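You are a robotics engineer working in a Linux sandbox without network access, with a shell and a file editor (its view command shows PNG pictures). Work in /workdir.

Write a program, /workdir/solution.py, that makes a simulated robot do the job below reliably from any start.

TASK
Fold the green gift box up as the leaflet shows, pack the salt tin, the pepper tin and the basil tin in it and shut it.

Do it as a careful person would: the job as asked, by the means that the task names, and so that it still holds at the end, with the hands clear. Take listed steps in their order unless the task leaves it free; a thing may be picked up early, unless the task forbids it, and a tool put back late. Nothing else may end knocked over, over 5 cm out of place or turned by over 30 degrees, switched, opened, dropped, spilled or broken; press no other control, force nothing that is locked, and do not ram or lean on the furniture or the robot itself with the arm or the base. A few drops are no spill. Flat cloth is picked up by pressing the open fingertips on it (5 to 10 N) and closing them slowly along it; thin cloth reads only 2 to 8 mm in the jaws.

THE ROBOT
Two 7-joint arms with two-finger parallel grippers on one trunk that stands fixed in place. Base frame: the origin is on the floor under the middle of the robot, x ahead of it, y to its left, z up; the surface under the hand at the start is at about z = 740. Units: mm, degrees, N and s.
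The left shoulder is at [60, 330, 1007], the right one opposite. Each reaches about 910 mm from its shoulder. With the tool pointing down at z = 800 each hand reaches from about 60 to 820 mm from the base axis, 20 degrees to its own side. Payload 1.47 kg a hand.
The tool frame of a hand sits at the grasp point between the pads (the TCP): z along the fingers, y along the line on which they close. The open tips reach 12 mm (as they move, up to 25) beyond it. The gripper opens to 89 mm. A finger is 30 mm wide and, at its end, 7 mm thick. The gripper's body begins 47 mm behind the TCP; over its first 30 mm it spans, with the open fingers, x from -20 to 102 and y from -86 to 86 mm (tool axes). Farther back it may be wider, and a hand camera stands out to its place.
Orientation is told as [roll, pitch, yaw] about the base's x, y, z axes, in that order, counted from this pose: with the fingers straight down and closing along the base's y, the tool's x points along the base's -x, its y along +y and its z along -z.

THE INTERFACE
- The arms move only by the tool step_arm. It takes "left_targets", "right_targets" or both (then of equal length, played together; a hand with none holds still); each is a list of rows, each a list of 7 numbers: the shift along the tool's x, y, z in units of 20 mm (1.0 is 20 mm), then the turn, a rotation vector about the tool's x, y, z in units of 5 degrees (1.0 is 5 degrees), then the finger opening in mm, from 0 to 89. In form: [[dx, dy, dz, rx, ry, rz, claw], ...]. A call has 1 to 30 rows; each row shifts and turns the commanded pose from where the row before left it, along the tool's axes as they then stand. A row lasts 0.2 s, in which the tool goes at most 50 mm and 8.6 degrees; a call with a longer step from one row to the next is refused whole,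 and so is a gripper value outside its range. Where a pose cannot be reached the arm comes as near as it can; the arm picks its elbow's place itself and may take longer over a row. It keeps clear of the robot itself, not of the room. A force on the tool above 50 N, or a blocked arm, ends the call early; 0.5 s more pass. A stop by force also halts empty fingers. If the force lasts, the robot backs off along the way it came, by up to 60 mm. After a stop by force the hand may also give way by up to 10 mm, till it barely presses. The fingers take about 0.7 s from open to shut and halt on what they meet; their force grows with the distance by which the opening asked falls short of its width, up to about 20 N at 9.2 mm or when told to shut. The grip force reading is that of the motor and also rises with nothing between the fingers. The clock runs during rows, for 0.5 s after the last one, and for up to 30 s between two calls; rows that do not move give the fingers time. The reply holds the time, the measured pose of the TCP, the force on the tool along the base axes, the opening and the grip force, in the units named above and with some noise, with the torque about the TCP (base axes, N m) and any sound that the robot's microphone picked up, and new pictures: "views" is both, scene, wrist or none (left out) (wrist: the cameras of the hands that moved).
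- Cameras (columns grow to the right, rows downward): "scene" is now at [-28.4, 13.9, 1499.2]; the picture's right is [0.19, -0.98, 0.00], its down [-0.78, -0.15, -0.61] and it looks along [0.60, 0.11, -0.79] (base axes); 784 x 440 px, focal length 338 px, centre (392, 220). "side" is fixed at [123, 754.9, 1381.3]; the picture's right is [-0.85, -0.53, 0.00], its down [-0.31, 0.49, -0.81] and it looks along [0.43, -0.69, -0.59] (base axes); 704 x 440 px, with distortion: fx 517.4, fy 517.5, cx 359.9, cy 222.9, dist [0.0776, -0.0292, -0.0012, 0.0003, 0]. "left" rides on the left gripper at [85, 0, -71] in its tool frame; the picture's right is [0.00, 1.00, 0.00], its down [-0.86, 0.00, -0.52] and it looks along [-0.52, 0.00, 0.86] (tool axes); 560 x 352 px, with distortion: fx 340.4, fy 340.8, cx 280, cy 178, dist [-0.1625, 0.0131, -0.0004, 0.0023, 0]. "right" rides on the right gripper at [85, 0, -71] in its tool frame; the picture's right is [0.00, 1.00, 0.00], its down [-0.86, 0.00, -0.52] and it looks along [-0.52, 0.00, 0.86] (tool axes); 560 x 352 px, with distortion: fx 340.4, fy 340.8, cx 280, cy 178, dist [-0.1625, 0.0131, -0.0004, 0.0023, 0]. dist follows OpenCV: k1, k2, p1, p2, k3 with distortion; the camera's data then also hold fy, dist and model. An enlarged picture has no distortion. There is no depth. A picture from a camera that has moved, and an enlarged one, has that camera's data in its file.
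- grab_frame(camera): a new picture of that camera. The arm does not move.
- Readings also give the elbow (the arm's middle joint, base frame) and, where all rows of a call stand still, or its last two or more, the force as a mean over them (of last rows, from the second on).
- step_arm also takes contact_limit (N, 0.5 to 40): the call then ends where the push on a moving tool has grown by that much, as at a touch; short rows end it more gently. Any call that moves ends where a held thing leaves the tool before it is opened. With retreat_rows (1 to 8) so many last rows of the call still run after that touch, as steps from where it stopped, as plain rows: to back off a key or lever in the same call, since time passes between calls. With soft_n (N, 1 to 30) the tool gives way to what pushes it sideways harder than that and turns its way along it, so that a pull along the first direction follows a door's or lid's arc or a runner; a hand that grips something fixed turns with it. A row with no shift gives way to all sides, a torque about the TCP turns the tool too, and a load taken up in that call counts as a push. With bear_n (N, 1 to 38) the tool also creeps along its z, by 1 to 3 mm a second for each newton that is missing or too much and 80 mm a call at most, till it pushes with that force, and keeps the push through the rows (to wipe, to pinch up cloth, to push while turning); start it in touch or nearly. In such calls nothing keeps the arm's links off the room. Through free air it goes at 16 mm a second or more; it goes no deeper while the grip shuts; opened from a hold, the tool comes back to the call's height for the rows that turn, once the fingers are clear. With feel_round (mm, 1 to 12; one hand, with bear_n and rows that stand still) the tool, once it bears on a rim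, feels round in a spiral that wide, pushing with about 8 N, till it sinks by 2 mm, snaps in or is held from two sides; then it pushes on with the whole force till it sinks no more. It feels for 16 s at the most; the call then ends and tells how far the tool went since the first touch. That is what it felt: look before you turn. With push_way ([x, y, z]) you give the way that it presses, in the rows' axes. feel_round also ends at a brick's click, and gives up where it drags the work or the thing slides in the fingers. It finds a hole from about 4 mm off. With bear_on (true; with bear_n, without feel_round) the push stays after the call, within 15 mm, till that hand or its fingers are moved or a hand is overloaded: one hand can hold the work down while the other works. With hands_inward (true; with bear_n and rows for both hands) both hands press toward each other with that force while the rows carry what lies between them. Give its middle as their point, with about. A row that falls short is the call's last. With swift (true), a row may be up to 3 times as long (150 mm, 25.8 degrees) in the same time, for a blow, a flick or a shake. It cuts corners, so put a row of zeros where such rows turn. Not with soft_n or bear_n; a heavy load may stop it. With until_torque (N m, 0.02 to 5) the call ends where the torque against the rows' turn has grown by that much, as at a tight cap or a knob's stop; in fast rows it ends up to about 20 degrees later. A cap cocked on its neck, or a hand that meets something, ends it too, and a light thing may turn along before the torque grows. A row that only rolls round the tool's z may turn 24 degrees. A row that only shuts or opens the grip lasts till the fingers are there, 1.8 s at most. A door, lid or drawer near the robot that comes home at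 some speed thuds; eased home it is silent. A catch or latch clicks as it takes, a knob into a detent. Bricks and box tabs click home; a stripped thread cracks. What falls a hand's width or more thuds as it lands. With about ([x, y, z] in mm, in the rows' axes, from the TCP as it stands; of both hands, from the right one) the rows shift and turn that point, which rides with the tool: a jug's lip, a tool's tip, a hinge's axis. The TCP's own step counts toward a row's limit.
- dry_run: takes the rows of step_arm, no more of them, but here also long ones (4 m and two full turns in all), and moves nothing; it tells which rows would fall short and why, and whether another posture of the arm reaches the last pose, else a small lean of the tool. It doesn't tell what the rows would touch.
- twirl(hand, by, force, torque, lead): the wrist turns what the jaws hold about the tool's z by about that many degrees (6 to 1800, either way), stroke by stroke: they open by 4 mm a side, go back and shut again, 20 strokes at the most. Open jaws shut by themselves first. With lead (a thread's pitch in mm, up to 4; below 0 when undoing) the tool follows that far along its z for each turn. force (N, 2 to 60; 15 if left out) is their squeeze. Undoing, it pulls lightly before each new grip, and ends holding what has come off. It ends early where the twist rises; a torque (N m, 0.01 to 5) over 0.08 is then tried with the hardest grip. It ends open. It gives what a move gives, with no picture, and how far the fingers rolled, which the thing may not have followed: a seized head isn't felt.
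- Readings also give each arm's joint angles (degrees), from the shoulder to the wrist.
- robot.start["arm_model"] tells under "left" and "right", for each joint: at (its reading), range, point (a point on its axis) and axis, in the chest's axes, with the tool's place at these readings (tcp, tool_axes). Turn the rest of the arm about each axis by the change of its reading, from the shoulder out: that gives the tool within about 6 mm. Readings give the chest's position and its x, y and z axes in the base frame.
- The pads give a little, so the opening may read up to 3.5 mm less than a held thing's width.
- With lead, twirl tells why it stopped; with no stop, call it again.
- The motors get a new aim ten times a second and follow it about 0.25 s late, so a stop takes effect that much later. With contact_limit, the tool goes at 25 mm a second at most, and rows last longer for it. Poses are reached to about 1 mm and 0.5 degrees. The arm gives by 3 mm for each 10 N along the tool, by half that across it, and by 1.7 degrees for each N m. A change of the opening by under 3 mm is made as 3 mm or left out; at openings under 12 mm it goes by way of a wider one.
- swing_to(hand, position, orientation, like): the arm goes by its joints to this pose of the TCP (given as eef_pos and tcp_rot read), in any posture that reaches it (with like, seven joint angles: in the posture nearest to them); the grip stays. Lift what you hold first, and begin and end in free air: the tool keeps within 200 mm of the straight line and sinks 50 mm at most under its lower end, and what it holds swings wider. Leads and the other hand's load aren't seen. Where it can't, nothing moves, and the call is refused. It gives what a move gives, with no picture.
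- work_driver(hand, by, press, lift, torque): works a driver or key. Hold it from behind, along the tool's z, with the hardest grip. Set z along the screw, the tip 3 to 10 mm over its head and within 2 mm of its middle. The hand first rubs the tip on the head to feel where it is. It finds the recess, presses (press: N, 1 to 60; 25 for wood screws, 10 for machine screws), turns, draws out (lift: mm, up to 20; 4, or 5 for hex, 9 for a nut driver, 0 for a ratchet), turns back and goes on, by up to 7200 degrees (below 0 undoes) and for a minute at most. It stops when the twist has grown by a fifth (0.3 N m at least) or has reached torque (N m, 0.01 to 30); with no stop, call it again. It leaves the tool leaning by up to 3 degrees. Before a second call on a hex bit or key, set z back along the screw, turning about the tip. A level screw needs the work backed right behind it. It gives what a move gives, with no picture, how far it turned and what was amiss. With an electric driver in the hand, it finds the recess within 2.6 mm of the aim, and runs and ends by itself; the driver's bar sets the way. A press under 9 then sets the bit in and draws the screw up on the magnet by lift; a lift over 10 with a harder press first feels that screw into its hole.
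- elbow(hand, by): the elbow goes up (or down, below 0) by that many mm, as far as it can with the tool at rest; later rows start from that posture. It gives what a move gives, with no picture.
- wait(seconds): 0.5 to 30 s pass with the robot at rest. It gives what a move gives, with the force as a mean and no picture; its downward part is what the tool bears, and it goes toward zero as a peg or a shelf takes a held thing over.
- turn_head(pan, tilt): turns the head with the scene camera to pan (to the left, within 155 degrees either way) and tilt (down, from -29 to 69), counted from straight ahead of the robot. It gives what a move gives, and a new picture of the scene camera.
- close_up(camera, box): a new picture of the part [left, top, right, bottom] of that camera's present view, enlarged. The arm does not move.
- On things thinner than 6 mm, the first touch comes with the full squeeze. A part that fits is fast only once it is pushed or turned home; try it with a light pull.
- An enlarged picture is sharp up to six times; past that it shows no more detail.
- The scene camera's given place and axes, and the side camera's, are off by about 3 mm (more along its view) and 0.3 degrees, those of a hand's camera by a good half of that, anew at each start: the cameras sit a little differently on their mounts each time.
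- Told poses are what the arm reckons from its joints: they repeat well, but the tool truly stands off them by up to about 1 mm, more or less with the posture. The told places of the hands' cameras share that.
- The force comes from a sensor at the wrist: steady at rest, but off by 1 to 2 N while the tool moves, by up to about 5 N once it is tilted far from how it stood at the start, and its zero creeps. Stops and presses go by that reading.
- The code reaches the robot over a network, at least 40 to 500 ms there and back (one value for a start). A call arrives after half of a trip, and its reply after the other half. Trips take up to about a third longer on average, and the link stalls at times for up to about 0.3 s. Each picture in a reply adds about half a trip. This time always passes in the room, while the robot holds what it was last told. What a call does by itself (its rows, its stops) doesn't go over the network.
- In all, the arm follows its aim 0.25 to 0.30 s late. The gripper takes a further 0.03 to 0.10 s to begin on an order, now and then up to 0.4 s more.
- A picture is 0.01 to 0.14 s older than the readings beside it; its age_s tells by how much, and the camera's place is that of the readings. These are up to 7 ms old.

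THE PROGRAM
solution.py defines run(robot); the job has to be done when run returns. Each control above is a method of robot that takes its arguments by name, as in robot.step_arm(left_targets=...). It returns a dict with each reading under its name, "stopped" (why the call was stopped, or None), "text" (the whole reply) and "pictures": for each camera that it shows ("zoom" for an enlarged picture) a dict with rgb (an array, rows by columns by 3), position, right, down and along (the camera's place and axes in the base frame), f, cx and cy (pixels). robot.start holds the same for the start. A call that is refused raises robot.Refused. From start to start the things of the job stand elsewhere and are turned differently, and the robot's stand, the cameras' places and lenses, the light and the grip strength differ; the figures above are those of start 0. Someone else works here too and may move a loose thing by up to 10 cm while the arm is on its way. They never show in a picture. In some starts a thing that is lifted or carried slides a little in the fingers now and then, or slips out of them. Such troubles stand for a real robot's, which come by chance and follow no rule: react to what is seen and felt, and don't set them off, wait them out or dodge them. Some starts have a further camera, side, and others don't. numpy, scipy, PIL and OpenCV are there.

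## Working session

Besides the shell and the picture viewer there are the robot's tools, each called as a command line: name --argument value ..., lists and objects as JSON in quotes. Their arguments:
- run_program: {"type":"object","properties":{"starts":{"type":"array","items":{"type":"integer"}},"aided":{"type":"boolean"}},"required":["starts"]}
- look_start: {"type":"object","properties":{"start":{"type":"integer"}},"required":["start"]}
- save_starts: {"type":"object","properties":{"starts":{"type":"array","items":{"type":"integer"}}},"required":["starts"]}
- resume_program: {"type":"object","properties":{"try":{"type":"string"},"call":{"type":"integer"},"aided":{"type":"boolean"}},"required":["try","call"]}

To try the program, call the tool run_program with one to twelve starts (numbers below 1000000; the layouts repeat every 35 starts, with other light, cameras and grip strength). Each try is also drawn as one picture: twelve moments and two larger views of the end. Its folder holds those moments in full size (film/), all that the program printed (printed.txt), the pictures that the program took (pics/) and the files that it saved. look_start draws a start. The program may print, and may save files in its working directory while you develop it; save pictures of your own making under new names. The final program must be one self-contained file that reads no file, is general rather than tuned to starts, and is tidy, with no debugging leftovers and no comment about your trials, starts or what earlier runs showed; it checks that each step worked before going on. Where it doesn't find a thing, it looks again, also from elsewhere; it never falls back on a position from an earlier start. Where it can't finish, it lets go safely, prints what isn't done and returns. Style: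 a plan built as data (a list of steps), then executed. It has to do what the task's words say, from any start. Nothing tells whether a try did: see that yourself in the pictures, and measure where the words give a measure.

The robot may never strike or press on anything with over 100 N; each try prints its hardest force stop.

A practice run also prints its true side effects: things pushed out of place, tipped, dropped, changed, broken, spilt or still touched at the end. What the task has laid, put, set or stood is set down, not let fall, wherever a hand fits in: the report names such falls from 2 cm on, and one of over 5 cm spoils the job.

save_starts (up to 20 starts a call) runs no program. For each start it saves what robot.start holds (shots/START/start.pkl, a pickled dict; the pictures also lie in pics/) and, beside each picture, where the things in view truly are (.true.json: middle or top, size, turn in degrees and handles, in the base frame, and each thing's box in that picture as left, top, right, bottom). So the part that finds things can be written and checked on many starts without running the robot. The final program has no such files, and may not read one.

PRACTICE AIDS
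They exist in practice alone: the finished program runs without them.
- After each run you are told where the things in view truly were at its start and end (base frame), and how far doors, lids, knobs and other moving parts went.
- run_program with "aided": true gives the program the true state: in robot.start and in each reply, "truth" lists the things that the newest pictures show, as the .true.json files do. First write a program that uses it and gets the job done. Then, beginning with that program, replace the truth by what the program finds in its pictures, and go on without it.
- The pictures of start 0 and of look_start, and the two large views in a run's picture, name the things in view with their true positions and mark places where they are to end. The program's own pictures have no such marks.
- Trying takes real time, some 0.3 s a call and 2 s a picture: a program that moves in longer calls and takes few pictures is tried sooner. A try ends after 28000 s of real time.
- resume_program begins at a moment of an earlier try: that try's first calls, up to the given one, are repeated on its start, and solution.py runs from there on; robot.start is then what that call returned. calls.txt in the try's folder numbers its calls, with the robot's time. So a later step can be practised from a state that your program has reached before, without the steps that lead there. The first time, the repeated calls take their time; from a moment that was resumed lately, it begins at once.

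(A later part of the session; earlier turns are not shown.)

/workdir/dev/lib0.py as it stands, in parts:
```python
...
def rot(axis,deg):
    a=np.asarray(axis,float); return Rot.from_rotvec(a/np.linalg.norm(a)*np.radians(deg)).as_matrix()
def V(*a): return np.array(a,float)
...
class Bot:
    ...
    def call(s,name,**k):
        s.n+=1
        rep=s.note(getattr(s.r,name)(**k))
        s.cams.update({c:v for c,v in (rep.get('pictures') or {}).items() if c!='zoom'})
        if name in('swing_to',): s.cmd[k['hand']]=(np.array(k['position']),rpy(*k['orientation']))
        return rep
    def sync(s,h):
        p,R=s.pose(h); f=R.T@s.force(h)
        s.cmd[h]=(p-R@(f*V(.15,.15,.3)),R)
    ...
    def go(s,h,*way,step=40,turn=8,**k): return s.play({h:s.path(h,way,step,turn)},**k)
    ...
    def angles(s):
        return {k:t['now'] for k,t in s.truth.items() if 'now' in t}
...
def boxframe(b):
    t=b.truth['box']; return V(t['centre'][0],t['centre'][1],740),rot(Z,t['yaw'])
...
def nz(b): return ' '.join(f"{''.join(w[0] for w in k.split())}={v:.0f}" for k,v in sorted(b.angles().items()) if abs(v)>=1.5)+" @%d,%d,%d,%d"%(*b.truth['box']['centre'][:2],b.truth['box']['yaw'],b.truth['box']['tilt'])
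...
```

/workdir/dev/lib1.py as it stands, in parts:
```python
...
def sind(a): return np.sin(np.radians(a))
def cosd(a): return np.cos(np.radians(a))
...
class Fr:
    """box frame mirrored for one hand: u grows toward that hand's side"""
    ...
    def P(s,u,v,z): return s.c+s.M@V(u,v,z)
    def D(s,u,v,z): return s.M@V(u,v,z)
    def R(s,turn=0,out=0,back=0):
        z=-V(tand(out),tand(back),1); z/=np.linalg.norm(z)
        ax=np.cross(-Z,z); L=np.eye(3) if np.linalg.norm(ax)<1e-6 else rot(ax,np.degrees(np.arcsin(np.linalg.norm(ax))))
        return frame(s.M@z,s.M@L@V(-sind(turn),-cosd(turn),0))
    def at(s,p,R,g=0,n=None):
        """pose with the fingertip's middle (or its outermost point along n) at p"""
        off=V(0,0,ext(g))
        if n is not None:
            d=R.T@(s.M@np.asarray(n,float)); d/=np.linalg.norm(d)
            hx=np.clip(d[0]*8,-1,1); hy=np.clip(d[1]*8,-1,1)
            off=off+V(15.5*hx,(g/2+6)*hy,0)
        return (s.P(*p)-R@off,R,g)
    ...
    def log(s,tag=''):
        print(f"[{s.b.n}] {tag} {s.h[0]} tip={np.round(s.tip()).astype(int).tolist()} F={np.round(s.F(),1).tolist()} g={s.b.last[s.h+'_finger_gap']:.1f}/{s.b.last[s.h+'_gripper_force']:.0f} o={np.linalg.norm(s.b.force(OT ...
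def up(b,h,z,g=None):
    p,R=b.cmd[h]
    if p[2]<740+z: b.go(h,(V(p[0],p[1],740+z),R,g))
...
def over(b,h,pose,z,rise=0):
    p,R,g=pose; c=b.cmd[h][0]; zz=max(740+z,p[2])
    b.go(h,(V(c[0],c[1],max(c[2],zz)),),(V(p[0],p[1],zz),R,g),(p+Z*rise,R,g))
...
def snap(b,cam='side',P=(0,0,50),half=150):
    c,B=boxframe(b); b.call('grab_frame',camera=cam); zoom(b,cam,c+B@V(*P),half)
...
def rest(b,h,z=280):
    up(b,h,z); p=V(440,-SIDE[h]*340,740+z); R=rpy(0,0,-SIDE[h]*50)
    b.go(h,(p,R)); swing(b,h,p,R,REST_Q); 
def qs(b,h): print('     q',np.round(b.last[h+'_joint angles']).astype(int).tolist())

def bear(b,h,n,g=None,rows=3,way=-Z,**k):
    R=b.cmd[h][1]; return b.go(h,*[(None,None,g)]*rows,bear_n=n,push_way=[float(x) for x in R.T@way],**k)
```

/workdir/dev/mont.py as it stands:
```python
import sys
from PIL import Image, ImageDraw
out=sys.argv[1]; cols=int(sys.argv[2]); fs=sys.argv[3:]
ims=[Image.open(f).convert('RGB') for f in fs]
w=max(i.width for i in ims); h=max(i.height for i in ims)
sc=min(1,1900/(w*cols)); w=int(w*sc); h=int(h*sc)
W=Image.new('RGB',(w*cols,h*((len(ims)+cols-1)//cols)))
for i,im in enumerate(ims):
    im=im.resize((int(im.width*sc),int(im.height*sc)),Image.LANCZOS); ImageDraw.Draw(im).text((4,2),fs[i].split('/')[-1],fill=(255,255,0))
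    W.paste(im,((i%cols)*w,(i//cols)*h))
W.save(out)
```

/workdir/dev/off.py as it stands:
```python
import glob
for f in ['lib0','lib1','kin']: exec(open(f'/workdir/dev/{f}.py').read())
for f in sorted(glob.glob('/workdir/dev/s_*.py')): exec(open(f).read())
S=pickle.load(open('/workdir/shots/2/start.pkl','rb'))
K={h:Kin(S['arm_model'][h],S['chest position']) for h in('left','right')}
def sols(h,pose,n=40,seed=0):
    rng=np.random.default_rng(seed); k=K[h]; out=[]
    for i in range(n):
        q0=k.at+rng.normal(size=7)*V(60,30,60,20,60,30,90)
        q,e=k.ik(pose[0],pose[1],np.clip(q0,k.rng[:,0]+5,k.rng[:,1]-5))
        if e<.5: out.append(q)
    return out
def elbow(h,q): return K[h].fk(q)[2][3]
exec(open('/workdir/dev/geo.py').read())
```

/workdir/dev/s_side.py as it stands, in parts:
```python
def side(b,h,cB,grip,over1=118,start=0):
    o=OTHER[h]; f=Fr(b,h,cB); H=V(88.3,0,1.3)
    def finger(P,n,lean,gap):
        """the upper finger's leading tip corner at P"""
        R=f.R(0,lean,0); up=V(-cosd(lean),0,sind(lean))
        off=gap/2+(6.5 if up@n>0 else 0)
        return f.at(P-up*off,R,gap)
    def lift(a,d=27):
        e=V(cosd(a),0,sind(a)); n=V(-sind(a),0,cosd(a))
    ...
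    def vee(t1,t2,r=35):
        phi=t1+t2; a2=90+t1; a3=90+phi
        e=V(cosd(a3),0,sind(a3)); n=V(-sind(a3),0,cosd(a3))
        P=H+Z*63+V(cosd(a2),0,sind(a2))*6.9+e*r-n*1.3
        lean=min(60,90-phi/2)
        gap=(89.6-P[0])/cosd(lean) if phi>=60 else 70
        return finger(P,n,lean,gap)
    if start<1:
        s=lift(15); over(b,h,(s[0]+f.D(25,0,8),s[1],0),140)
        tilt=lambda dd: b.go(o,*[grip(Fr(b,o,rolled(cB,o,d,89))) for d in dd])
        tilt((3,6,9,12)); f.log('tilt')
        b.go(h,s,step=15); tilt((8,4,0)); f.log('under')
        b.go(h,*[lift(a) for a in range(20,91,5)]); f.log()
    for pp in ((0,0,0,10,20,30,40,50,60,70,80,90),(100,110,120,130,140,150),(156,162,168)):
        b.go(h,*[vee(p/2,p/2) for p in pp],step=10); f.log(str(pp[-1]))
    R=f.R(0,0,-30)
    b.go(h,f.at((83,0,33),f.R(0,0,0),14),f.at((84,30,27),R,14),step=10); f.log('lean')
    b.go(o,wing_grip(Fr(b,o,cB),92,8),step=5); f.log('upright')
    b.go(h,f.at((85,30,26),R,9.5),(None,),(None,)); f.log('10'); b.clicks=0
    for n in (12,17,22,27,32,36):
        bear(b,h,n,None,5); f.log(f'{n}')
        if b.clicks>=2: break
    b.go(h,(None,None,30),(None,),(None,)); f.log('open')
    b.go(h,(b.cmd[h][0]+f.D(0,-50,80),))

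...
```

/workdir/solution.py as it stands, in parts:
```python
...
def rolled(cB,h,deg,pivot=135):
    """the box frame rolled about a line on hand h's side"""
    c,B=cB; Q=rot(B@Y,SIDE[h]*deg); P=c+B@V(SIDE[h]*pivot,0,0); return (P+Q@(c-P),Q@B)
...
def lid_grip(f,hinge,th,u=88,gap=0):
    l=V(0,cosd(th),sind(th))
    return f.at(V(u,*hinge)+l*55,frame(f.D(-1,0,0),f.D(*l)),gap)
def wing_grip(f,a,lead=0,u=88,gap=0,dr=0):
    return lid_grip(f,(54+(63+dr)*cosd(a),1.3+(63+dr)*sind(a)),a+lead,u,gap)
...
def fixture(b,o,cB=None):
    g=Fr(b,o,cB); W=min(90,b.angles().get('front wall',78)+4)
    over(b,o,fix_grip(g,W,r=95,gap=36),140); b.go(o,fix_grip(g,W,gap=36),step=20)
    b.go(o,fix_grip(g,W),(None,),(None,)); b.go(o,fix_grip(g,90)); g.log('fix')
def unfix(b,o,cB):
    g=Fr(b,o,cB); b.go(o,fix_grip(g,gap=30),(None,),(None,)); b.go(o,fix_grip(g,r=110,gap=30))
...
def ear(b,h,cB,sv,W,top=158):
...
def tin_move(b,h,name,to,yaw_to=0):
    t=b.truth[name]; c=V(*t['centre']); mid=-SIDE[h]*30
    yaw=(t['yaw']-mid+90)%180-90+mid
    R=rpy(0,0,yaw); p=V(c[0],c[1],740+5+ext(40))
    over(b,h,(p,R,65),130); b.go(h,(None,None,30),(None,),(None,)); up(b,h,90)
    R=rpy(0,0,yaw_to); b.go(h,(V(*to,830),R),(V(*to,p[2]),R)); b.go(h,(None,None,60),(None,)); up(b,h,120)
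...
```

```bash
cd /workdir; cut -c1-170 runs/046_start2/printed.txt | head -20;  cat runs/046_start2/calls.txt | sed -n '126,185p' | awk '{printf "%s:%s ",$1,$4}'
```

```text
bw=79 fw=90 lbe=93 lfe=94 l=8 rbe=90 rfe=98 @484,-1,-88,0
[22] wingfix r tip=[88, 69, 118] F=[-0.1, -1.0, 0.0] g=2.9/25 o=1|bw=77 fw=90 lbe=93 lfe=94 l=7 rbe=90 rfe=98 @480,-1,-88,0
     q [119, -83, -110, 114, 21, 44, -115]
[24] tilt l tip=[226, 0, 18] F=[0.1, -0.4, -0.4] g=0.0/21 o=2|bw=77 fw=90 lbe=93 lfe=94 l=7 rbe=89 rfe=98 row=11 @481,-3,-89,12
[26] under l tip=[201, 1, 10] F=[0.4, -0.4, -0.8] g=0.0/21 o=1|bw=77 fw=90 lbe=93 lfe=94 liw=6 low=12 lwt=6 l=7 rbe=89 rfe=98 @480,-1,-89,1
[27]  l tip=[94, 0, 100] F=[0.9, -0.2, -0.4] g=0.0/21 o=1|bw=77 fw=90 lbe=93 lfe=94 liw=5 low=84 lwt=6 l=7 rbe=89 rfe=98 rlw=2 @478,-4,-86,3
[28] 90 l tip=[70, 1, 51] F=[2.1, -1.3, 1.9] g=58.7/1 o=1|bw=79 fw=90 lbe=94 lfe=94 liw=15 low=90 lwt=66 l=5 rbe=89 rfe=98 rlw=2 @478,-5,-86,0
[29] 150 l tip=[77, 1, 34] F=[-1.8, 0.4, 1.3] g=27.9/1 o=2|bw=79 fw=90 lbe=89 lfe=94 liw=82 low=88 lwt=69 l=5 rbe=89 rfe=98 rlw=2 @479,-3,-86,0
[30] 168 l tip=[81, 0, 32] F=[-2.5, 1.5, 1.2] g=16.3/4 o=3|bw=80 fw=90 lbe=89 lfe=89 liw=102 low=89 lwt=67 l=4 rbe=89 rfe=98 @479,-3,-87,0
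[31] lean l tip=[85, 29, 28] F=[1.0, -3.3, 2.4] g=14.4/3 o=2|bw=80 fw=90 lbe=90 lfe=90 liw=114 low=90 lwt=60 l=4 rbe=89 rfe=98 rlw=-4 @489,2,-92,0
[32] upright l tip=[86, 30, 28] F=[2.1, -2.0, 2.2] g=14.4/2 o=3|bw=90 fw=90 lbe=90 lfe=90 liw=115 low=90 lwt=60 l=10 rbe=89 rfe=98 rlw=-4 @489,2,-93,0
   left the tool 3
[34] 10 l tip=[86, 29, 26] F=[0.2, -1.6, -0.4] g=11.2/4 o=1|bw=90 fw=90 lbe=90 lfe=90 liw=119 low=90 lwt=61 l=10 rbe=89 rfe=98 rlw=-4 @488,1,-92,0
[35] 12 l tip=[85, 31, 20] F=[2.5, -3.0, 10.2] g=11.2/4 o=1|bw=91 fw=90 lbe=90 lfe=90 liw=114 low=90 lwt=66 l=9 rbe=89 rfe=98 rlw=-4 @489,1,-92,0
[36] 17 l tip=[85, 31, 18] F=[4.1, -4.2, 15.4] g=11.6/7 o=1|bw=91 fw=90 lbe=90 lfe=90 liw=101 low=90 lwt=79 l=9 rbe=89 rfe=98 rlw=-4 @489,1,-92,0
    heard: click, click
[37] 22 l tip=[85, 31, 18] F=[6.1, -5.7, 22.1] g=11.6/8 o=2|bw=91 fw=90 lbe=90 lfe=90 liw=101 low=90 lwt=80 l=9 rbe=89 rfe=98 rlw=-4 @489,0,-92,0
[38] open l tip=[85, 31, 19] F=[0.4, 0.0, 3.2] g=30.0/0 o=1|bw=91 fw=90 lbe=90 lfe=90 liw=101 low=90 lwt=78 l=9 rbe=89 rfe=98 rlw=-4 @489,1,-92,0
bw=91 fw=90 lbe=90 lfe=90 liw=101 low=90 lwt=78 l=7 rbe=89 rfe=98 @488,-1,-89,0
[52] wingfix l tip=[89, 69, 118] F=[0.5, -0.3, 0.3] g=2.9/25 o=1|bw=91 fw=90 lbe=90 lfe=90 liw=101 low=90 lwt=78 l=6 rbe=89 rfe=98 @487,-2,-88,13
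126:swing_to 127:grab_frame 128:step_arm 129:step_arm 130:step_arm 131:step_arm 132:swing_to 133:grab_frame 134:step_arm 135:step_arm 136:step_arm 137:step_arm 138:step_arm 139:step_arm 140:step_arm 141:step_arm 142:step_arm 143:swing_to 144:grab_frame 145:step_arm 146:step_arm 147:step_arm 148:step_arm 149:step_arm 150:step_arm 151:step_arm 152:step_arm 153:step_arm 154:step_arm 155:step_arm 156:step_arm 157:step_arm 158:step_arm 159:step_arm 160:step_arm 161:step_arm 162:step_arm 163:step_arm 164:step_arm 165:step_arm 166:step_arm 167:step_arm 168:swing_to 169:step_arm 170:step_arm 171:step_arm 172:step_arm 173:swing_to 174:grab_frame 175:step_arm 176:step_arm 177:step_arm 178:step_arm 179:step_arm 180:step_arm 181:step_arm 182:step_arm 183:step_arm 184:step_arm 
```

```bash
cd /workdir; cat > dev/e25.py <<'E'
def wall_grip(g,gap=0): return g.at((85,30,22),g.R(0,0,-30),gap)
def run(robot):
    b=Bot(robot); b.gap={'left':9.5,'right':0}; b.call('grab_frame',camera='scene'); cB=boxframe(b); h='left'; o='right'; f=Fr(b,h,cB); g=Fr(b,o,cB)
    b.sync(h); b.sync(o)
    b.go(h,(None,None,14),(None,))
    for n in (25,31,37): bear(b,h,n,None,5); f.log(f'{n}')
    b.go(h,wall_grip(f,14),step=4); b.go(h,wall_grip(f),(None,),(None,)); f.log('hold')
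    for th in (80,68,58,50):
        b.go(o,lid_grip(g,(54,64.3),th+6),lid_grip(g,(54,64.3),th),step=8); g.log(f'lid {th}')
    b.call('wait',seconds=5)
    b.go(o,*[lid_grip(g,(54,64.3),th) for th in (58,66,74)],lid_grip(g,(54,64.3),74,gap=60),(None,),(None,)); g.log('open')
    b.go(o,lid_grip(g,(54,64.3),74,u=175,gap=60)); rest(b,o); b.call('grab_frame',camera='scene'); print(nz(b))
    side(b,o,boxframe(b),wall_grip,second=True)
    b.go(h,wall_grip(f,30),(None,),(None,)); b.go(h,(b.cmd[h][0]+f.D(0,-50,80),)); rest(b,h); rest(b,o)
    snap(b,'scene',(0,0,50),150); snap(b,'side',(0,0,80),170); print(nz(b))
E
python3 - <<'E'
s=open('/workdir/dev/s_side.py').read()
s=s.replace("over1=118,start=0","second=False,start=0")
s=s.replace("    b.go(o,wing_grip(Fr(b,o,cB),92,8),step=5); f.log('upright')","    if not second: b.go(o,wing_grip(Fr(b,o,cB),92,8),step=5); f.log('upright')")
s=s.replace("""        if b.clicks>=2: break
""","""        if b.clicks>=2: break
    b.go(h,(None,None,14),(None,)); bear(b,h,37,None,8); f.log('home')
""")
open('/workdir/dev/s_side.py','w').write(s)
E
cat dev/lib0.py dev/lib1.py dev/s_*.py dev/e25.py > solution.py
```

```text
(no output)
```

resume_program --try "046_start2" --call 163 --aided true

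```text
start 2: the program ran to its end; ended at 473 s after 50 calls; force stops 0; side effects: none; picture: runs/047_start2/film.png
truly, at the start (base frame, mm): green gift box middle [588.0, 30.0, 741.0], turned -173.0 degrees; salt tin middle [536.0, 240.0, 749.0], turned -74.0 degrees; green gift box inside top [589.0, 26.0, 743.0], turned -173.0 degrees; pepper tin middle [542.0, -304.0, 749.0], turned 0.0 degrees; basil tin middle [553.0, -385.0, 749.0], turned 28.0 degrees; green gift box right lid wing middle [509.0, -151.0, 741.0], turned to 0.0 degrees (shut 90.0, open 0.0); green gift box right front ear middle [470.0, 100.0, 741.0], turned to -0.0 degrees (shut 90.0, open 0.0); green gift box right back ear middle [490.0, -67.0, 741.0], turned to 0.0 degrees (shut 90.0, open 0.0); green gift box right outer wall middle [469.0, 15.0, 741.0], turned to -0.0 degrees (shut 90.0, open 0.0); green gift box right wall top middle [434.0, 11.0, 741.0], turned to 0.0 degrees (shut 90.0, open 0.0); green gift box front wall middle [578.0, 114.0, 741.0], turned to 0.0 degrees (shut 90.0, open 0.0); green gift box right inner wall middle [400.0, 7.0, 741.0], turned to 0.0 degrees (shut 90.0, open 0.0); green gift box lid middle [609.0, -139.0, 741.0], turned to -0.0 degrees (shut 90.0, open 0.0); green gift box tuck flap middle [619.0, -218.0, 741.0], turned to -0.0 degrees (shut 90.0, open 0.0); green gift box back wall middle [599.0, -55.0, 741.0], turned to -0.0 degrees (shut 90.0, open 0.0); green gift box left front ear middle [686.0, 126.0, 741.0], turned to -0.0 degrees (shut 90.0, open 0.0)
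truly, at the end (base frame, mm): green gift box middle [494.0, 3.0, 741.0], turned -90.0 degrees; salt tin middle [650.0, 219.0, 749.0], turned 180.0 degrees; green gift box inside top [498.0, 3.0, 743.0], turned -90.0 degrees; pepper tin middle [542.0, -304.0, 749.0], turned 0.0 degrees; basil tin middle [553.0, -385.0, 749.0], turned 28.0 degrees; green gift box left lid wing middle [563.0, 103.0, 855.0], turned to -1.0 degrees (shut 90.0, open 0.0); green gift box right wall top middle [493.0, -123.0, 794.0], turned to 55.8 degrees (shut 90.0, open 0.0); green gift box right lid wing middle [563.0, -97.0, 855.0], turned to -0.4 degrees (shut 90.0, open 0.0); green gift box right inner wall middle [493.0, -93.0, 806.0], turned to 56.7 degrees (shut 90.0, open 0.0); green gift box left wall top middle [494.0, 88.0, 804.0], turned to 91.6 degrees (shut 90.0, open 0.0); green gift box right outer wall middle [493.0, -105.0, 766.0], turned to 51.4 degrees (shut 90.0, open 0.0); green gift box left outer wall middle [494.0, 92.0, 773.0], turned to 89.6 degrees (shut 90.0, open 0.0); green gift box left inner wall middle [494.0, 85.0, 773.0], turned to 87.7 degrees (shut 90.0, open 0.0); green gift box tuck flap middle [585.0, 3.0, 932.0], turned to -0.2 degrees (shut 90.0, open 0.0); green gift box lid middle [563.0, 3.0, 855.0], turned to -16.1 degrees (shut 90.0, open 0.0); green gift box front wall middle [440.0, 3.0, 773.0], turned to 89.9 degrees (shut 90.0, open 0.0)
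truly, parts that move: green gift box right lid wing turns from 90 (shut) to 0 (open) degrees: 0 at the start, -4.6 to 2.3 on the way, -0.4 at the end; green gift box right front ear turns from 90 (shut) to 0 (open) degrees: -0 at the start, -0 to 97.9 on the way, 89.2 at the end; green gift box right back ear turns from 90 (shut) to 0 (open) degrees: 0 at the start, 0 to 90.1 on the way, 89.1 at the end; green gift box right outer wall turns from 90 (shut) to 0 (open) degrees: -0 at the start, -0 to 90.4 on the way, 51.4 at the end; green gift box right wall top turns from 90 (shut) to 0 (open) degrees: 0 at the start, 0 to 98 on the way, 55.8 at the end; green gift box front wall turns from 90 (shut) to 0 (open) degrees: 0 at the start, 0 to 90 on the way, 89.9 at the end; green gift box right inner wall turns from 90 (shut) to 0 (open) degrees: 0 at the start, 0 to 101.2 on the way, 56.7 at the end; green gift box lid turns from 90 (shut) to 0 (open) degrees: -0 at the start, -38 to 9.7 on the way, -16.1 at the end
0.4] g=0.0/22 o=4|bw=90 fw=90 lbe=90 lfe=90 liw=88 low=90 lwt=93 l=-16 rbe=89 rfe=98 riw=5 row=11 rwt=6 @494,7,-90,1
[23]  r tip=[93, 0, 100] F=[1.2, -0.5, 0.1] g=0.0/22 o=5|bw=90 fw=90 lbe=90 lfe=90 liw=88 low=90 lwt=93 l=-16 rbe=89 rfe=98 riw=6 row=84 rwt=6 @494,7,-90,0
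[24] 90 r tip=[69, 0, 51] F=[1.2, 0.3, 2.3] g=58.7/1 o=5|bw=90 fw=90 lbe=90 lfe=90 liw=88 low=90 lwt=93 l=-16 rbe=90 rfe=98 riw=12 row=90 rwt=69 @494,7,-90,0
[25] 150 r tip=[76, 0, 34] F=[-1.7, -0.7, 2.2] g=26.4/1 o=9|bw=90 fw=90 lbe=90 lfe=90 liw=88 low=90 lwt=93 l=-16 rbe=89 rfe=91 riw=50 row=89 rwt=98 @494,5,-90,0
[26] 168 r tip=[79, 0, 33] F=[-3.6, -1.4, 5.1] g=19.6/10 o=3|bw=90 fw=90 lbe=90 lfe=90 liw=88 low=90 lwt=93 l=-16 rbe=89 rfe=89 riw=63 row=89 rwt=98 @493,5,-91,0
[27] lean r tip=[75, 21, 38] F=[0.2, -20.0, 27.7] g=20.7/24 o=9|bw=90 fw=90 lbe=90 lfe=90 liw=88 low=90 lwt=93 l=-16 rbe=89 rfe=89 riw=64 row=89 rwt=97 @505,8,-87,0
[28] 10 r tip=[75, 22, 38] F=[0.3, -20.4, 29.9] g=20.3/23 o=9|bw=90 fw=90 lbe=90 lfe=90 liw=88 low=90 lwt=93 l=-16 rbe=90 rfe=90 riw=65 row=89 rwt=96 @505,8,-87,0
[29] 12 r tip=[77, 23, 38] F=[-3.4, -14.8, 14.1] g=20.3/23 o=10|bw=90 fw=90 lbe=90 lfe=90 liw=88 low=90 lwt=93 l=-16 rbe=89 rfe=89 riw=67 row=89 rwt=95 @506,7,-86,0
[30] 17 r tip=[77, 23, 38] F=[-4.0, -14.0, 15.7] g=20.3/22 o=10|bw=90 fw=90 lbe=90 lfe=90 liw=88 low=90 lwt=93 l=-16 rbe=89 rfe=89 riw=69 row=89 rwt=94 @506,7,-86,0
[31] 22 r tip=[77, 23, 38] F=[-1.6, -16.3, 22.1] g=19.9/22 o=10|bw=90 fw=90 lbe=90 lfe=90 liw=88 low=90 lwt=93 l=-16 rbe=90 rfe=90 riw=70 row=90 rwt=92 @506,7,-86,0
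[32] 27 r tip=[77, 24, 38] F=[-2.5, -14.9, 24.6] g=19.9/22 o=10|bw=90 fw=90 lbe=90 lfe=90 liw=88 low=90 lwt=93 l=-16 rbe=90 rfe=90 riw=72 row=90 rwt=91 @506,7,-86,0
[33] 32 r tip=[76, 24, 38] F=[-0.7, -16.4, 30.8] g=19.9/21 o=10|bw=90 fw=90 lbe=90 lfe=90 liw=88 low=90 lwt=93 l=-16 rbe=90 rfe=90 riw=73 row=90 rwt=90 @506,7,-86,0
[34] 36 r tip=[76, 25, 36] F=[0.6, -17.0, 34.9] g=19.9/22 o=10|bw=90 fw=90 lbe=90 lfe=90 liw=88 low=90 lwt=93 l=-16 rbe=90 rfe=90 riw=75 row=90 rwt=88 @506,7,-86,0
[36] home r tip=[77, 26, 18] F=[3.9, -2.4, 26.2] g=16.7/10 o=6|bw=90 fw=90 lbe=90 lfe=90 liw=88 low=90 lwt=93 l=-16 rbe=90 rfe=90 riw=101 row=90 rwt=71 @503,7,-87,0
[37] open r tip=[80, 22, 19] F=[-0.5, -3.3, 2.1] g=29.6/0 o=5|bw=90 fw=90 lbe=90 lfe=90 liw=88 low=90 lwt=93 l=-16 rbe=89 rfe=89 riw=92 row=89 rwt=74 @501,6,-88,0
bw=90 fw=90 lbe=90 lfe=90 liw=88 low=90 lwt=92 l=-16 rbe=89 rfe=89 riw=57 row=51 rwt=56 @494,3,-90,0
```

```bash
cd /workdir; cut -c1-170 runs/047_start2/printed.txt | head -13;  cat runs/047_start2/calls.txt | sed -n '163,215p' | awk '{printf "%s:%s ",$1,$4}'; python3 dev/mont.py pics/m.png 2 runs/047_start2/pics/*zoom.png
```

```text
[3] 25 l tip=[84, 20, 16] F=[6.6, -6.2, 24.9] g=14.1/0 o=1|bw=91 fw=90 lbe=90 lfe=90 liw=92 low=90 lwt=89 l=9 rbe=89 rfe=98 rlw=-4 @489,1,-92,0
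[4] 31 l tip=[84, 20, 16] F=[6.7, -7.0, 29.6] g=14.4/1 o=1|bw=91 fw=90 lbe=90 lfe=90 liw=89 low=90 lwt=92 l=9 rbe=89 rfe=98 rlw=-4 @489,1,-92,0
[5] 37 l tip=[84, 20, 15] F=[8.8, -9.0, 37.0] g=14.4/2 o=1|bw=91 fw=90 lbe=90 lfe=90 liw=87 low=90 lwt=94 l=9 rbe=89 rfe=98 rlw=-4 @489,1,-92,0
[7] hold l tip=[87, 25, 19] F=[1.6, -4.9, 10.4] g=10.1/27 o=0|bw=91 fw=90 lbe=90 lfe=90 liw=88 low=90 lwt=93 l=9 rbe=89 rfe=98 rlw=-4 @490,1,-92,0
[8] lid 80 r tip=[87, 63, 119] F=[-0.9, 0.1, 1.3] g=3.2/25 o=6|bw=90 fw=90 lbe=90 lfe=90 liw=88 low=90 lwt=93 l=-10 rbe=89 rfe=98 @490,1,-92,0
[9] lid 68 r tip=[88, 75, 116] F=[-1.6, 0.8, 1.2] g=3.2/25 o=7|bw=89 fw=90 lbe=90 lfe=90 liw=88 low=90 lwt=93 l=-20 rbe=89 rfe=98 @489,1,-93,0
[10] lid 58 r tip=[88, 84, 112] F=[-0.6, 0.9, 1.9] g=3.2/25 o=9|bw=89 fw=90 lbe=90 lfe=90 liw=88 low=90 lwt=93 l=-30 rbe=89 rfe=98 @489,1,-93,0
[11] lid 50 r tip=[88, 89, 107] F=[-0.4, 1.7, 1.1] g=3.2/25 o=8|bw=89 fw=90 lbe=90 lfe=90 liw=88 low=90 lwt=93 l=-38 rbe=89 rfe=98 @488,1,-93,0
[13] open r tip=[88, 68, 118] F=[0.3, -0.7, 0.4] g=59.7/0 o=3|bw=90 fw=90 lbe=90 lfe=90 liw=88 low=90 lwt=93 l=-16 rbe=89 rfe=98 @492,3,-92,0
bw=90 fw=90 lbe=90 lfe=90 liw=88 low=90 lwt=93 l=-16 rbe=89 rfe=98 @492,3,-91,0
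[20] tilt r tip=[225, 0, 18] F=[0.6, -0.4, 0.2] g=0.0/23 o=5|bw=90 fw=90 lbe=90 lfe=90 liw=88 low=90 lwt=93 l=-16 rbe=89 rfe=98 @493,8,-91,11
[22] under r tip=[200, 0, 10] F=[0.8, -0.6, -0.4] g=0.0/22 o=4|bw=90 fw=90 lbe=90 lfe=90 liw=88 low=90 lwt=93 l=-16 rbe=89 rfe=98 riw=5 row=11 rwt=6 @494,7,-90,1
[23]  r tip=[93, 0, 100] F=[1.2, -0.5, 0.1] g=0.0/22 o=5|bw=90 fw=90 lbe=90 lfe=90 liw=88 low=90 lwt=93 l=-16 rbe=89 rfe=98 riw=6 row=84 rwt=6 @494,7,-90,0
163:step_arm 164:grab_frame 165:step_arm 166:step_arm 167:step_arm 168:step_arm 169:step_arm 170:step_arm 171:step_arm 172:step_arm 173:step_arm 174:step_arm 175:wait 176:step_arm 177:step_arm 178:step_arm 179:step_arm 180:swing_to 181:grab_frame 182:step_arm 183:step_arm 184:step_arm 185:step_arm 186:step_arm 187:step_arm 188:step_arm 189:step_arm 190:step_arm 191:step_arm 192:step_arm 193:step_arm 194:step_arm 195:step_arm 196:step_arm 197:step_arm 198:step_arm 199:step_arm 200:step_arm 201:step_arm 202:step_arm 203:step_arm 204:step_arm 205:step_arm 206:swing_to 207:step_arm 208:step_arm 209:swing_to 210:grab_frame 211:close_up 212:grab_frame 213:close_up 
```

View /workdir/pics/m.png

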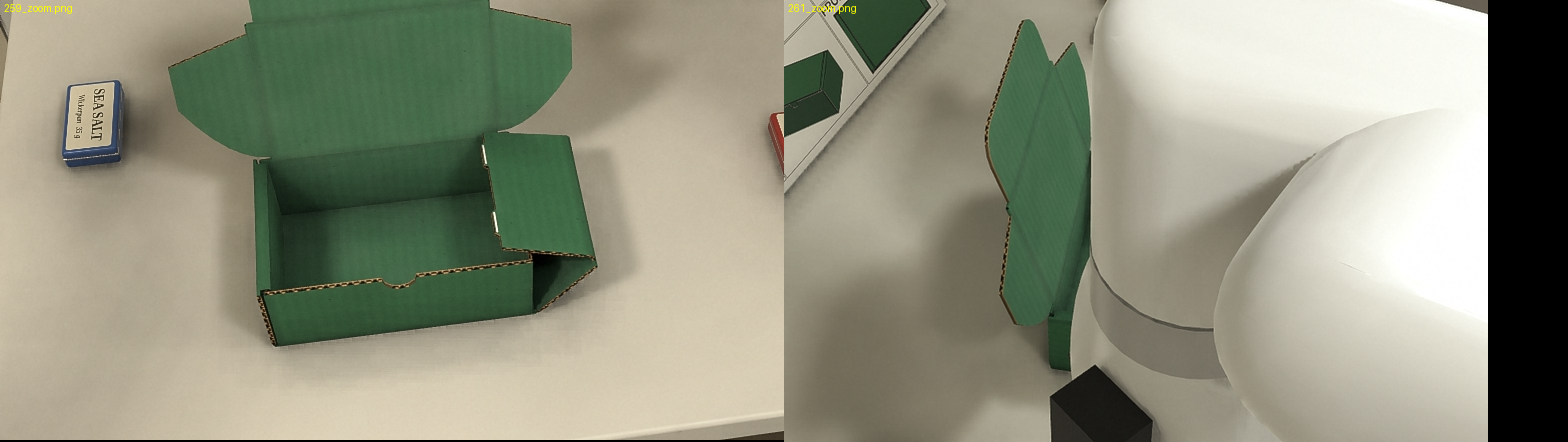

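```bash
cd /workdir; python3 - <<'E'
s=open('/workdir/dev/s_side.py').read()
s=s.replace("lean=min(60,90-phi/2)\n        gap=(89.6-P[0])/cosd(lean) if phi>=60 else 70","lean=min(50,90-phi/2)\n        gap=min(88,(89.6-P[0])/cosd(lean)) if phi>=60 else 84")
s=s.replace("""    for pp in ((0,0,0,10,20,30,40,50,60,70,80,90),(100,110,120,130,140,150),(156,162,168)):
        b.go(h,*[vee(p/2,p/2) for p in pp],step=10); f.log(str(pp[-1]))""","""    def fold(p):
        t1=np.interp(p,[0,60,168],[0,48,62]); return vee(t1,p-t1,np.interp(p,[40,168],[54,31]))
    for pp in ((0,0,0,10,20,30),(40,50,60),(70,80,90),(100,110,120),(130,140,150),(156,162,168)):
        b.go(h,*[fold(p) for p in pp],step=10); f.log(str(pp[-1]))""")
s=s.replace("f.at((83,0,33),f.R(0,0,0),14),f.at((84,30,27),R,14)","f.at((83,0,37),f.R(0,0,0),14),f.at((84,22,27),R,14)").replace("f.at((85,30,26),R,9.5)","f.at((85,22,26),R,9.5)")
s=s.replace("bear(b,h,37,None,8)","bear(b,h,28,None,8)")
open('/workdir/dev/s_side.py','w').write(s)
E
cat > dev/e25.py <<'E'
def wall_grip(g,gap=0): return g.at((85,30,22),g.R(0,0,-30),gap)
def run(robot):
    b=Bot(robot); b.gap={'left':0,'right':0}; b.call('grab_frame',camera='scene'); cB=boxframe(b); h='left'; o='right'; f=Fr(b,h,cB); g=Fr(b,o,cB)
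    side(b,o,cB,wall_grip,second=True,start=1)
    b.go(h,wall_grip(f,30),(None,),(None,)); b.go(h,(b.cmd[h][0]+f.D(0,-50,80),)); rest(b,h); rest(b,o)
    snap(b,'scene',(0,0,50),150); print(nz(b))
E
cat dev/lib0.py dev/lib1.py dev/s_*.py dev/e25.py > solution.py
```

```text
(no output)
```

resume_program --try "047_start2" --call 186 --aided true

```text
start 2: the program ran to its end; ended at 476 s after 29 calls; force stops 0; side effects: none; picture: runs/048_start2/film.png
truly, at the start (base frame, mm): green gift box middle [588.0, 30.0, 741.0], turned -173.0 degrees; salt tin middle [536.0, 240.0, 749.0], turned -74.0 degrees; green gift box inside top [589.0, 26.0, 743.0], turned -173.0 degrees; pepper tin middle [542.0, -304.0, 749.0], turned 0.0 degrees; basil tin middle [553.0, -385.0, 749.0], turned 28.0 degrees; green gift box right lid wing middle [509.0, -151.0, 741.0], turned to 0.0 degrees (shut 90.0, open 0.0); green gift box right front ear middle [470.0, 100.0, 741.0], turned to -0.0 degrees (shut 90.0, open 0.0); green gift box right back ear middle [490.0, -67.0, 741.0], turned to 0.0 degrees (shut 90.0, open 0.0); green gift box right outer wall middle [469.0, 15.0, 741.0], turned to -0.0 degrees (shut 90.0, open 0.0); green gift box right wall top middle [434.0, 11.0, 741.0], turned to 0.0 degrees (shut 90.0, open 0.0); green gift box front wall middle [578.0, 114.0, 741.0], turned to 0.0 degrees (shut 90.0, open 0.0); green gift box right inner wall middle [400.0, 7.0, 741.0], turned to 0.0 degrees (shut 90.0, open 0.0); green gift box lid middle [609.0, -139.0, 741.0], turned to -0.0 degrees (shut 90.0, open 0.0); green gift box tuck flap middle [619.0, -218.0, 741.0], turned to -0.0 degrees (shut 90.0, open 0.0); green gift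 box back wall middle [599.0, -55.0, 741.0], turned to -0.0 degrees (shut 90.0, open 0.0); green gift box left front ear middle [686.0, 126.0, 741.0], turned to -0.0 degrees (shut 90.0, open 0.0)
truly, at the end (base frame, mm): green gift box middle [497.0, 5.0, 741.0], turned -90.0 degrees; salt tin middle [650.0, 219.0, 749.0], turned 180.0 degrees; green gift box inside top [501.0, 5.0, 743.0], turned -90.0 degrees; pepper tin middle [542.0, -304.0, 749.0], turned 0.0 degrees; basil tin middle [553.0, -385.0, 749.0], turned 28.0 degrees; green gift box left lid wing middle [565.0, 105.0, 855.0], turned to -1.0 degrees (shut 90.0, open 0.0); green gift box right wall top middle [497.0, -121.0, 794.0], turned to 57.1 degrees (shut 90.0, open 0.0); green gift box right lid wing middle [566.0, -95.0, 855.0], turned to -0.4 degrees (shut 90.0, open 0.0); green gift box right inner wall middle [497.0, -92.0, 810.0], turned to 47.9 degrees (shut 90.0, open 0.0); green gift box left wall top middle [496.0, 90.0, 804.0], turned to 91.7 degrees (shut 90.0, open 0.0); green gift box right outer wall middle [497.0, -103.0, 766.0], turned to 51.6 degrees (shut 90.0, open 0.0); green gift box left outer wall middle [496.0, 93.0, 773.0], turned to 89.6 degrees (shut 90.0, open 0.0); green gift box left front ear middle [466.0, 90.0, 772.0], turned to 89.5 degrees (shut 90.0, open 0.0); green gift box left inner wall middle [496.0, 86.0, 773.0], turned to 87.6 degrees (shut 90.0, open 0.0); green gift box right front ear middle [467.0, -81.0, 772.0], turned to 89.3 degrees (shut 90.0, open 0.0); green gift box right back ear middle [527.0, -80.0, 772.0], turned to 89.2 degrees (shut 90.0, open 0.0)
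truly, parts that move: green gift box right lid wing turns from 90 (shut) to 0 (open) degrees: 0 at the start, -4.6 to 0 on the way, -0.4 at the end; green gift box right front ear turns from 90 (shut) to 0 (open) degrees: -0 at the start, -0 to 97.7 on the way, 89.3 at the end; green gift box right back ear turns from 90 (shut) to 0 (open) degrees: 0 at the start, 0 to 90.1 on the way, 89.2 at the end; green gift box right outer wall turns from 90 (shut) to 0 (open) degrees: -0 at the start, -0 to 90.4 on the way, 51.6 at the end; green gift box right wall top turns from 90 (shut) to 0 (open) degrees: 0 at the start, 0 to 98.9 on the way, 57.1 at the end; green gift box front wall turns from 90 (shut) to 0 (open) degrees: 0 at the start, 0 to 89.9 on the way, 89.9 at the end; green gift box right inner wall turns from 90 (shut) to 0 (open) degrees: 0 at the start, 0 to 82.4 on the way, 47.9 at the end; green gift box lid turns from 90 (shut) to 0 (open) degrees: -0 at the start, -38 to 9.2 on the way, -16 at the end
[2] 30 r tip=[92, 0, 81] F=[1.9, -0.5, 0.2] g=83.6/0 o=5|bw=90 lfe=90 liw=88 low=90 lwt=93 rbe=90 rfe=98 riw=13 row=90 rwt=17 @494,7,-90,0
[3] 60 r tip=[66, 0, 66] F=[1.1, -0.8, 1.4] g=76.8/0 o=5|bw=90 lfe=90 liw=88 low=90 lwt=93 rbe=90 rfe=98 riw=13 row=90 rwt=46 @494,7,-90,0
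[4] 90 r tip=[65, 0, 45] F=[0.5, -0.6, 1.4] g=71.6/1 o=5|bw=90 lfe=90 liw=88 low=90 lwt=93 rbe=90 rfe=98 riw=11 row=90 rwt=75 @494,6,-90,0
[5] 120 r tip=[69, 0, 38] F=[-0.0, -1.1, 2.5] g=48.8/2 o=3|bw=90 lfe=90 liw=88 low=90 lwt=93 rbe=90 rfe=98 riw=12 row=90 rwt=99 @494,6,-90,0
[6] 150 r tip=[78, 0, 35] F=[0.2, -0.1, -0.5] g=27.2/2 o=4|bw=90 lfe=90 liw=88 low=90 lwt=93 rbe=90 rfe=95 riw=48 row=90 rwt=99 @494,5,-90,0
[7] 168 r tip=[82, 0, 36] F=[-1.4, -0.1, -0.8] g=19.6/15 o=4|bw=90 lfe=90 liw=88 low=90 lwt=93 rbe=90 rfe=93 riw=61 row=90 rwt=99 @494,4,-90,1
[8] lean r tip=[79, 15, 39] F=[3.3, -18.7, 31.6] g=20.3/23 o=6|bw=90 fw=90 lfe=90 liw=88 low=90 lwt=93 rbe=90 rfe=92 riw=63 row=90 rwt=98 @502,9,-88,0
[9] 10 r tip=[79, 15, 39] F=[3.4, -19.0, 32.3] g=20.3/23 o=7|bw=90 fw=90 lfe=90 liw=88 low=90 lwt=93 rbe=90 rfe=92 riw=63 row=90 rwt=98 @503,9,-88,0
[10] 12 r tip=[80, 17, 39] F=[-0.6, -11.6, 12.5] g=19.9/22 o=7|bw=90 fw=90 lfe=90 liw=88 low=90 lwt=93 rbe=89 rfe=90 riw=64 row=89 rwt=97 @504,8,-87,0
[11] 17 r tip=[80, 17, 39] F=[-0.7, -12.2, 16.7] g=19.9/22 o=8|bw=90 fw=90 lfe=90 liw=88 low=90 lwt=93 rbe=89 rfe=90 riw=65 row=89 rwt=97 @504,8,-87,0
[12] 22 r tip=[80, 17, 39] F=[0.7, -13.7, 21.5] g=19.9/22 o=8|bw=90 fw=90 lfe=90 liw=88 low=90 lwt=93 rbe=89 rfe=90 riw=66 row=89 rwt=96 @504,8,-87,0
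[13] 27 r tip=[80, 17, 39] F=[2.7, -15.5, 27.3] g=19.9/21 o=8|bw=90 fw=90 lfe=90 liw=88 low=90 lwt=93 rbe=90 rfe=90 riw=67 row=90 rwt=95 @504,8,-87,0
[14] 32 r tip=[80, 17, 39] F=[3.8, -16.7, 31.4] g=19.9/22 o=8|bw=90 fw=90 lfe=90 liw=88 low=90 lwt=93 rbe=90 rfe=90 riw=69 row=90 rwt=93 @504,8,-87,0
[15] 36 r tip=[80, 18, 38] F=[2.7, -15.3, 33.6] g=19.9/22 o=8|bw=90 fw=90 lfe=90 liw=88 low=90 lwt=93 rbe=90 rfe=90 riw=70 row=90 rwt=92 @504,8,-87,0
[17] home r tip=[80, 17, 35] F=[6.9, -7.8, 26.6] g=19.2/17 o=6|bw=90 fw=90 lfe=90 liw=88 low=90 lwt=93 rbe=90 rfe=90 riw=82 row=90 rwt=83 @502,7,-88,0
[18] open r tip=[82, 14, 36] F=[-0.7, -0.6, 1.0] g=29.6/0 o=4|bw=90 fw=90 lfe=90 liw=88 low=90 lwt=93 rbe=89 rfe=89 riw=73 row=88 rwt=82 @498,5,-89,0
bw=90 fw=90 lfe=90 liw=88 low=90 lwt=92 l=-16 rbe=89 rfe=89 riw=48 row=52 rwt=57 @497,5,-90,0
```

```bash
cd /workdir; cat > dev/s_side.py <<'E'
HS=V(88.3,0,1.3)
def s_finger(f,P,n,lean,gap,back=0):
    """the upper finger's leading tip corner at P"""
    R=f.R(0,lean,0); up=V(-cosd(lean),0,sind(lean)); ax=V(sind(lean),0,cosd(lean))
    off=gap/2+(6.5 if up@n>0 else 0)
    R=R@rot(Y,-back)
    return f.at(P-up*off+ax*16*sind(back)+Y*(4+back*.6),R,gap)
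def s_lift(f,a,d=27):
    e=V(cosd(a),0,sind(a)); n=V(-sind(a),0,cosd(a))
    if a<45: return s_finger(f,HS+e*131-n*1.3-V(sind(45),0,cosd(45))*d,n,45,0)
    return s_finger(f,HS+e*(131-d)-n*1.3,n,np.interp(a,[45,80],[45,60]),0)
def s_fold(f,phi,lean_back=True):
    t1=np.interp(phi,[0,80],[0,66]); r=np.interp(phi,[90,170],[36,46]); a2=90+t1; a3=90+phi
    e=V(cosd(a3),0,sind(a3)); n=V(-sind(a3),0,cosd(a3))
    P=HS+Z*63+V(cosd(a2),0,sind(a2))*6.9+e*r-n*1.3
    lean=min(60,90-phi/2)
    gap=(89.6-P[0])/cosd(lean) if phi>=60 else 70
    return s_finger(f,P,n,lean,gap,np.interp(phi,[100,160],[0,30])*lean_back)
def raise_side(b,h,cB,grip,front=None):
    o=OTHER[h]; f=Fr(b,h,cB)
    s=s_lift(f,15); over(b,h,(s[0]+f.D(25,0,8),s[1],0),140)
    tilt=lambda dd: b.go(o,*[grip(Fr(b,o,rolled(cB,o,d,89))) for d in dd])
    tilt((3,6,9,11)); f.log('tilt')
    b.go(h,s,step=15); tilt((8,4,0)); f.log('under')
    b.go(h,*[s_lift(f,a) for a in range(20,91,5)]); f.log()
    b.go(h,*[s_fold(f,p) for p in (0,0,0,10,20,30,40,50,60,70,80,90)],step=10); f.log('90')
def curl(b,h,cB):
    f=Fr(b,h,cB)
    for pp in ((100,110,120,130,140,150),(156,162,168,172)):
        b.go(h,*[s_fold(f,p) for p in pp],step=10); f.log(str(pp[-1]))
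def straddle(f,u): return s_finger(f,V(u-62.2,0,100),-Z,45,88)
def uncurl(b,h,cB):
    f=Fr(b,h,cB); b.call('wait',seconds=3)
    b.go(h,*[s_fold(f,p) for p in (160,145,130,115,100)],straddle(f,90),straddle(f,140),step=20); f.log('sprung')
    b.go(h,(b.cmd[h][0]+f.D(50,0,60),))
def regain(b,h,cB):
    f=Fr(b,h,cB); s=straddle(f,140); over(b,h,(s[0]+f.D(40,0,40),s[1],s[2]),200)
    b.go(h,s,straddle(f,90),s_fold(f,100),step=15); f.log('regain')
def wall_grip(g,gap=0,z=22): return g.at((85,22,z),g.R(0,0,-30),gap)
def press_side(b,h,cB):
    f=Fr(b,h,cB)
    b.go(h,wall_grip(f,9.5,25),(None,),(None,),step=4); f.log('10'); b.clicks=0
    for n in (14,20,25,30,35):
        bear(b,h,n,None,5); f.log(f'{n}')
        if b.clicks>=2: break
    b.go(h,(None,None,14),(None,)); bear(b,h,27,None,6); f.log('home')
    b.go(h,wall_grip(f,14),step=4)
def leave_wall(b,h,cB):
    f=Fr(b,h,cB); b.go(h,wall_grip(f,26),(None,),(None,)); b.go(h,(b.cmd[h][0]+f.D(0,-50,87),))
def wing_fix(g): return wing_grip(g,79,6)
def wing_fixture(b,o,cB):
    g=Fr(b,o,cB)
    over(b,o,wing_grip(g,76,8,u=175,gap=85),230); b.go(o,wing_grip(g,76,8,gap=85),step=20)
    b.go(o,wing_grip(g,76,8),(None,),(None,),(None,)); b.go(o,wing_fix(g),step=8); g.log('wingfix'); qs(b,o)
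def lid_back(b,o,cB):
    g=Fr(b,o,cB)
    b.go(o,*[lid_grip(g,(54,64.3),th) for th in range(92,49,-6)],step=8); b.call('wait',seconds=3)
    b.go(o,*[lid_grip(g,(54,64.3),th) for th in (58,66,74)],lid_grip(g,(54,64.3),74,gap=60),(None,),(None,)); g.log('open')
    b.go(o,lid_grip(g,(54,64.3),74,u=175,gap=60))
E
cat > dev/e26.py <<'E'
def look(b): b.call('grab_frame',camera='scene'); print(nz(b)); return boxframe(b)
def run(robot):
    b=Bot(robot); cB=look(b); L,R='left','right'
    tin_move(b,L,'salt tin',(650,220),0); rest(b,L); cB=look(b)
    W=b.angles().get('back wall',80)
    fixture(b,R,cB); ear(b,L,cB,1,W); ear(b,L,cB,-1,90,150); rest(b,L); unfix(b,R,cB); rest(b,R); cB=look(b)
    fixture(b,L,cB); ear(b,R,cB,1,W-4); ear(b,R,cB,-1,90,150); rest(b,R)
    raise_side(b,R,cB,fix_grip); curl(b,R,cB); uncurl(b,R,cB); rest(b,R); unfix(b,L,cB); rest(b,L); cB=look(b)
    wing_fixture(b,R,cB); raise_side(b,L,cB,wing_fix); curl(b,L,cB)
    b.go(R,wing_grip(Fr(b,R,cB),92,8),step=5); press_side(b,L,cB)
    b.go(L,wall_grip(Fr(b,L,cB)),(None,),(None,)); lid_back(b,R,cB); rest(b,R)
    regain(b,R,cB); curl(b,R,cB); press_side(b,R,cB); leave_wall(b,R,cB); rest(b,R); leave_wall(b,L,cB); rest(b,L)
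    snap(b,'scene',(0,0,50),150); print(nz(b))
E
cat dev/lib0.py dev/lib1.py dev/s_*.py dev/e26.py > solution.py
python3 - <<'E'
exec(open('/workdir/dev/off.py').read())
class B0: pass
for h in('left','right'):
    f=Fr(None,h,(V(490,0,740),rot(Z,-90)))
    print(np.round(s_fold(f,180)[1]-wall_grip(f)[1],2).tolist(), s_fold(f,172)[0], s_fold(f,172)[2], wall_grip(f,9.5,25)[0])
E
```

```text
[[0.0, 0.0, -0.0], [0.0, 0.0, -0.0], [0.0, 0.0, 0.0]] [499.37334941  84.0372385  790.99762775] 15.330118188679574 [499.415       85.         786.79785941]
[[0.0, 0.0, -0.0], [0.0, 0.0, -0.0], [0.0, 0.0, 0.0]] [499.37334941 -84.0372385  790.99762775] 15.330118188679574 [499.415      -85.         786.79785941]
```

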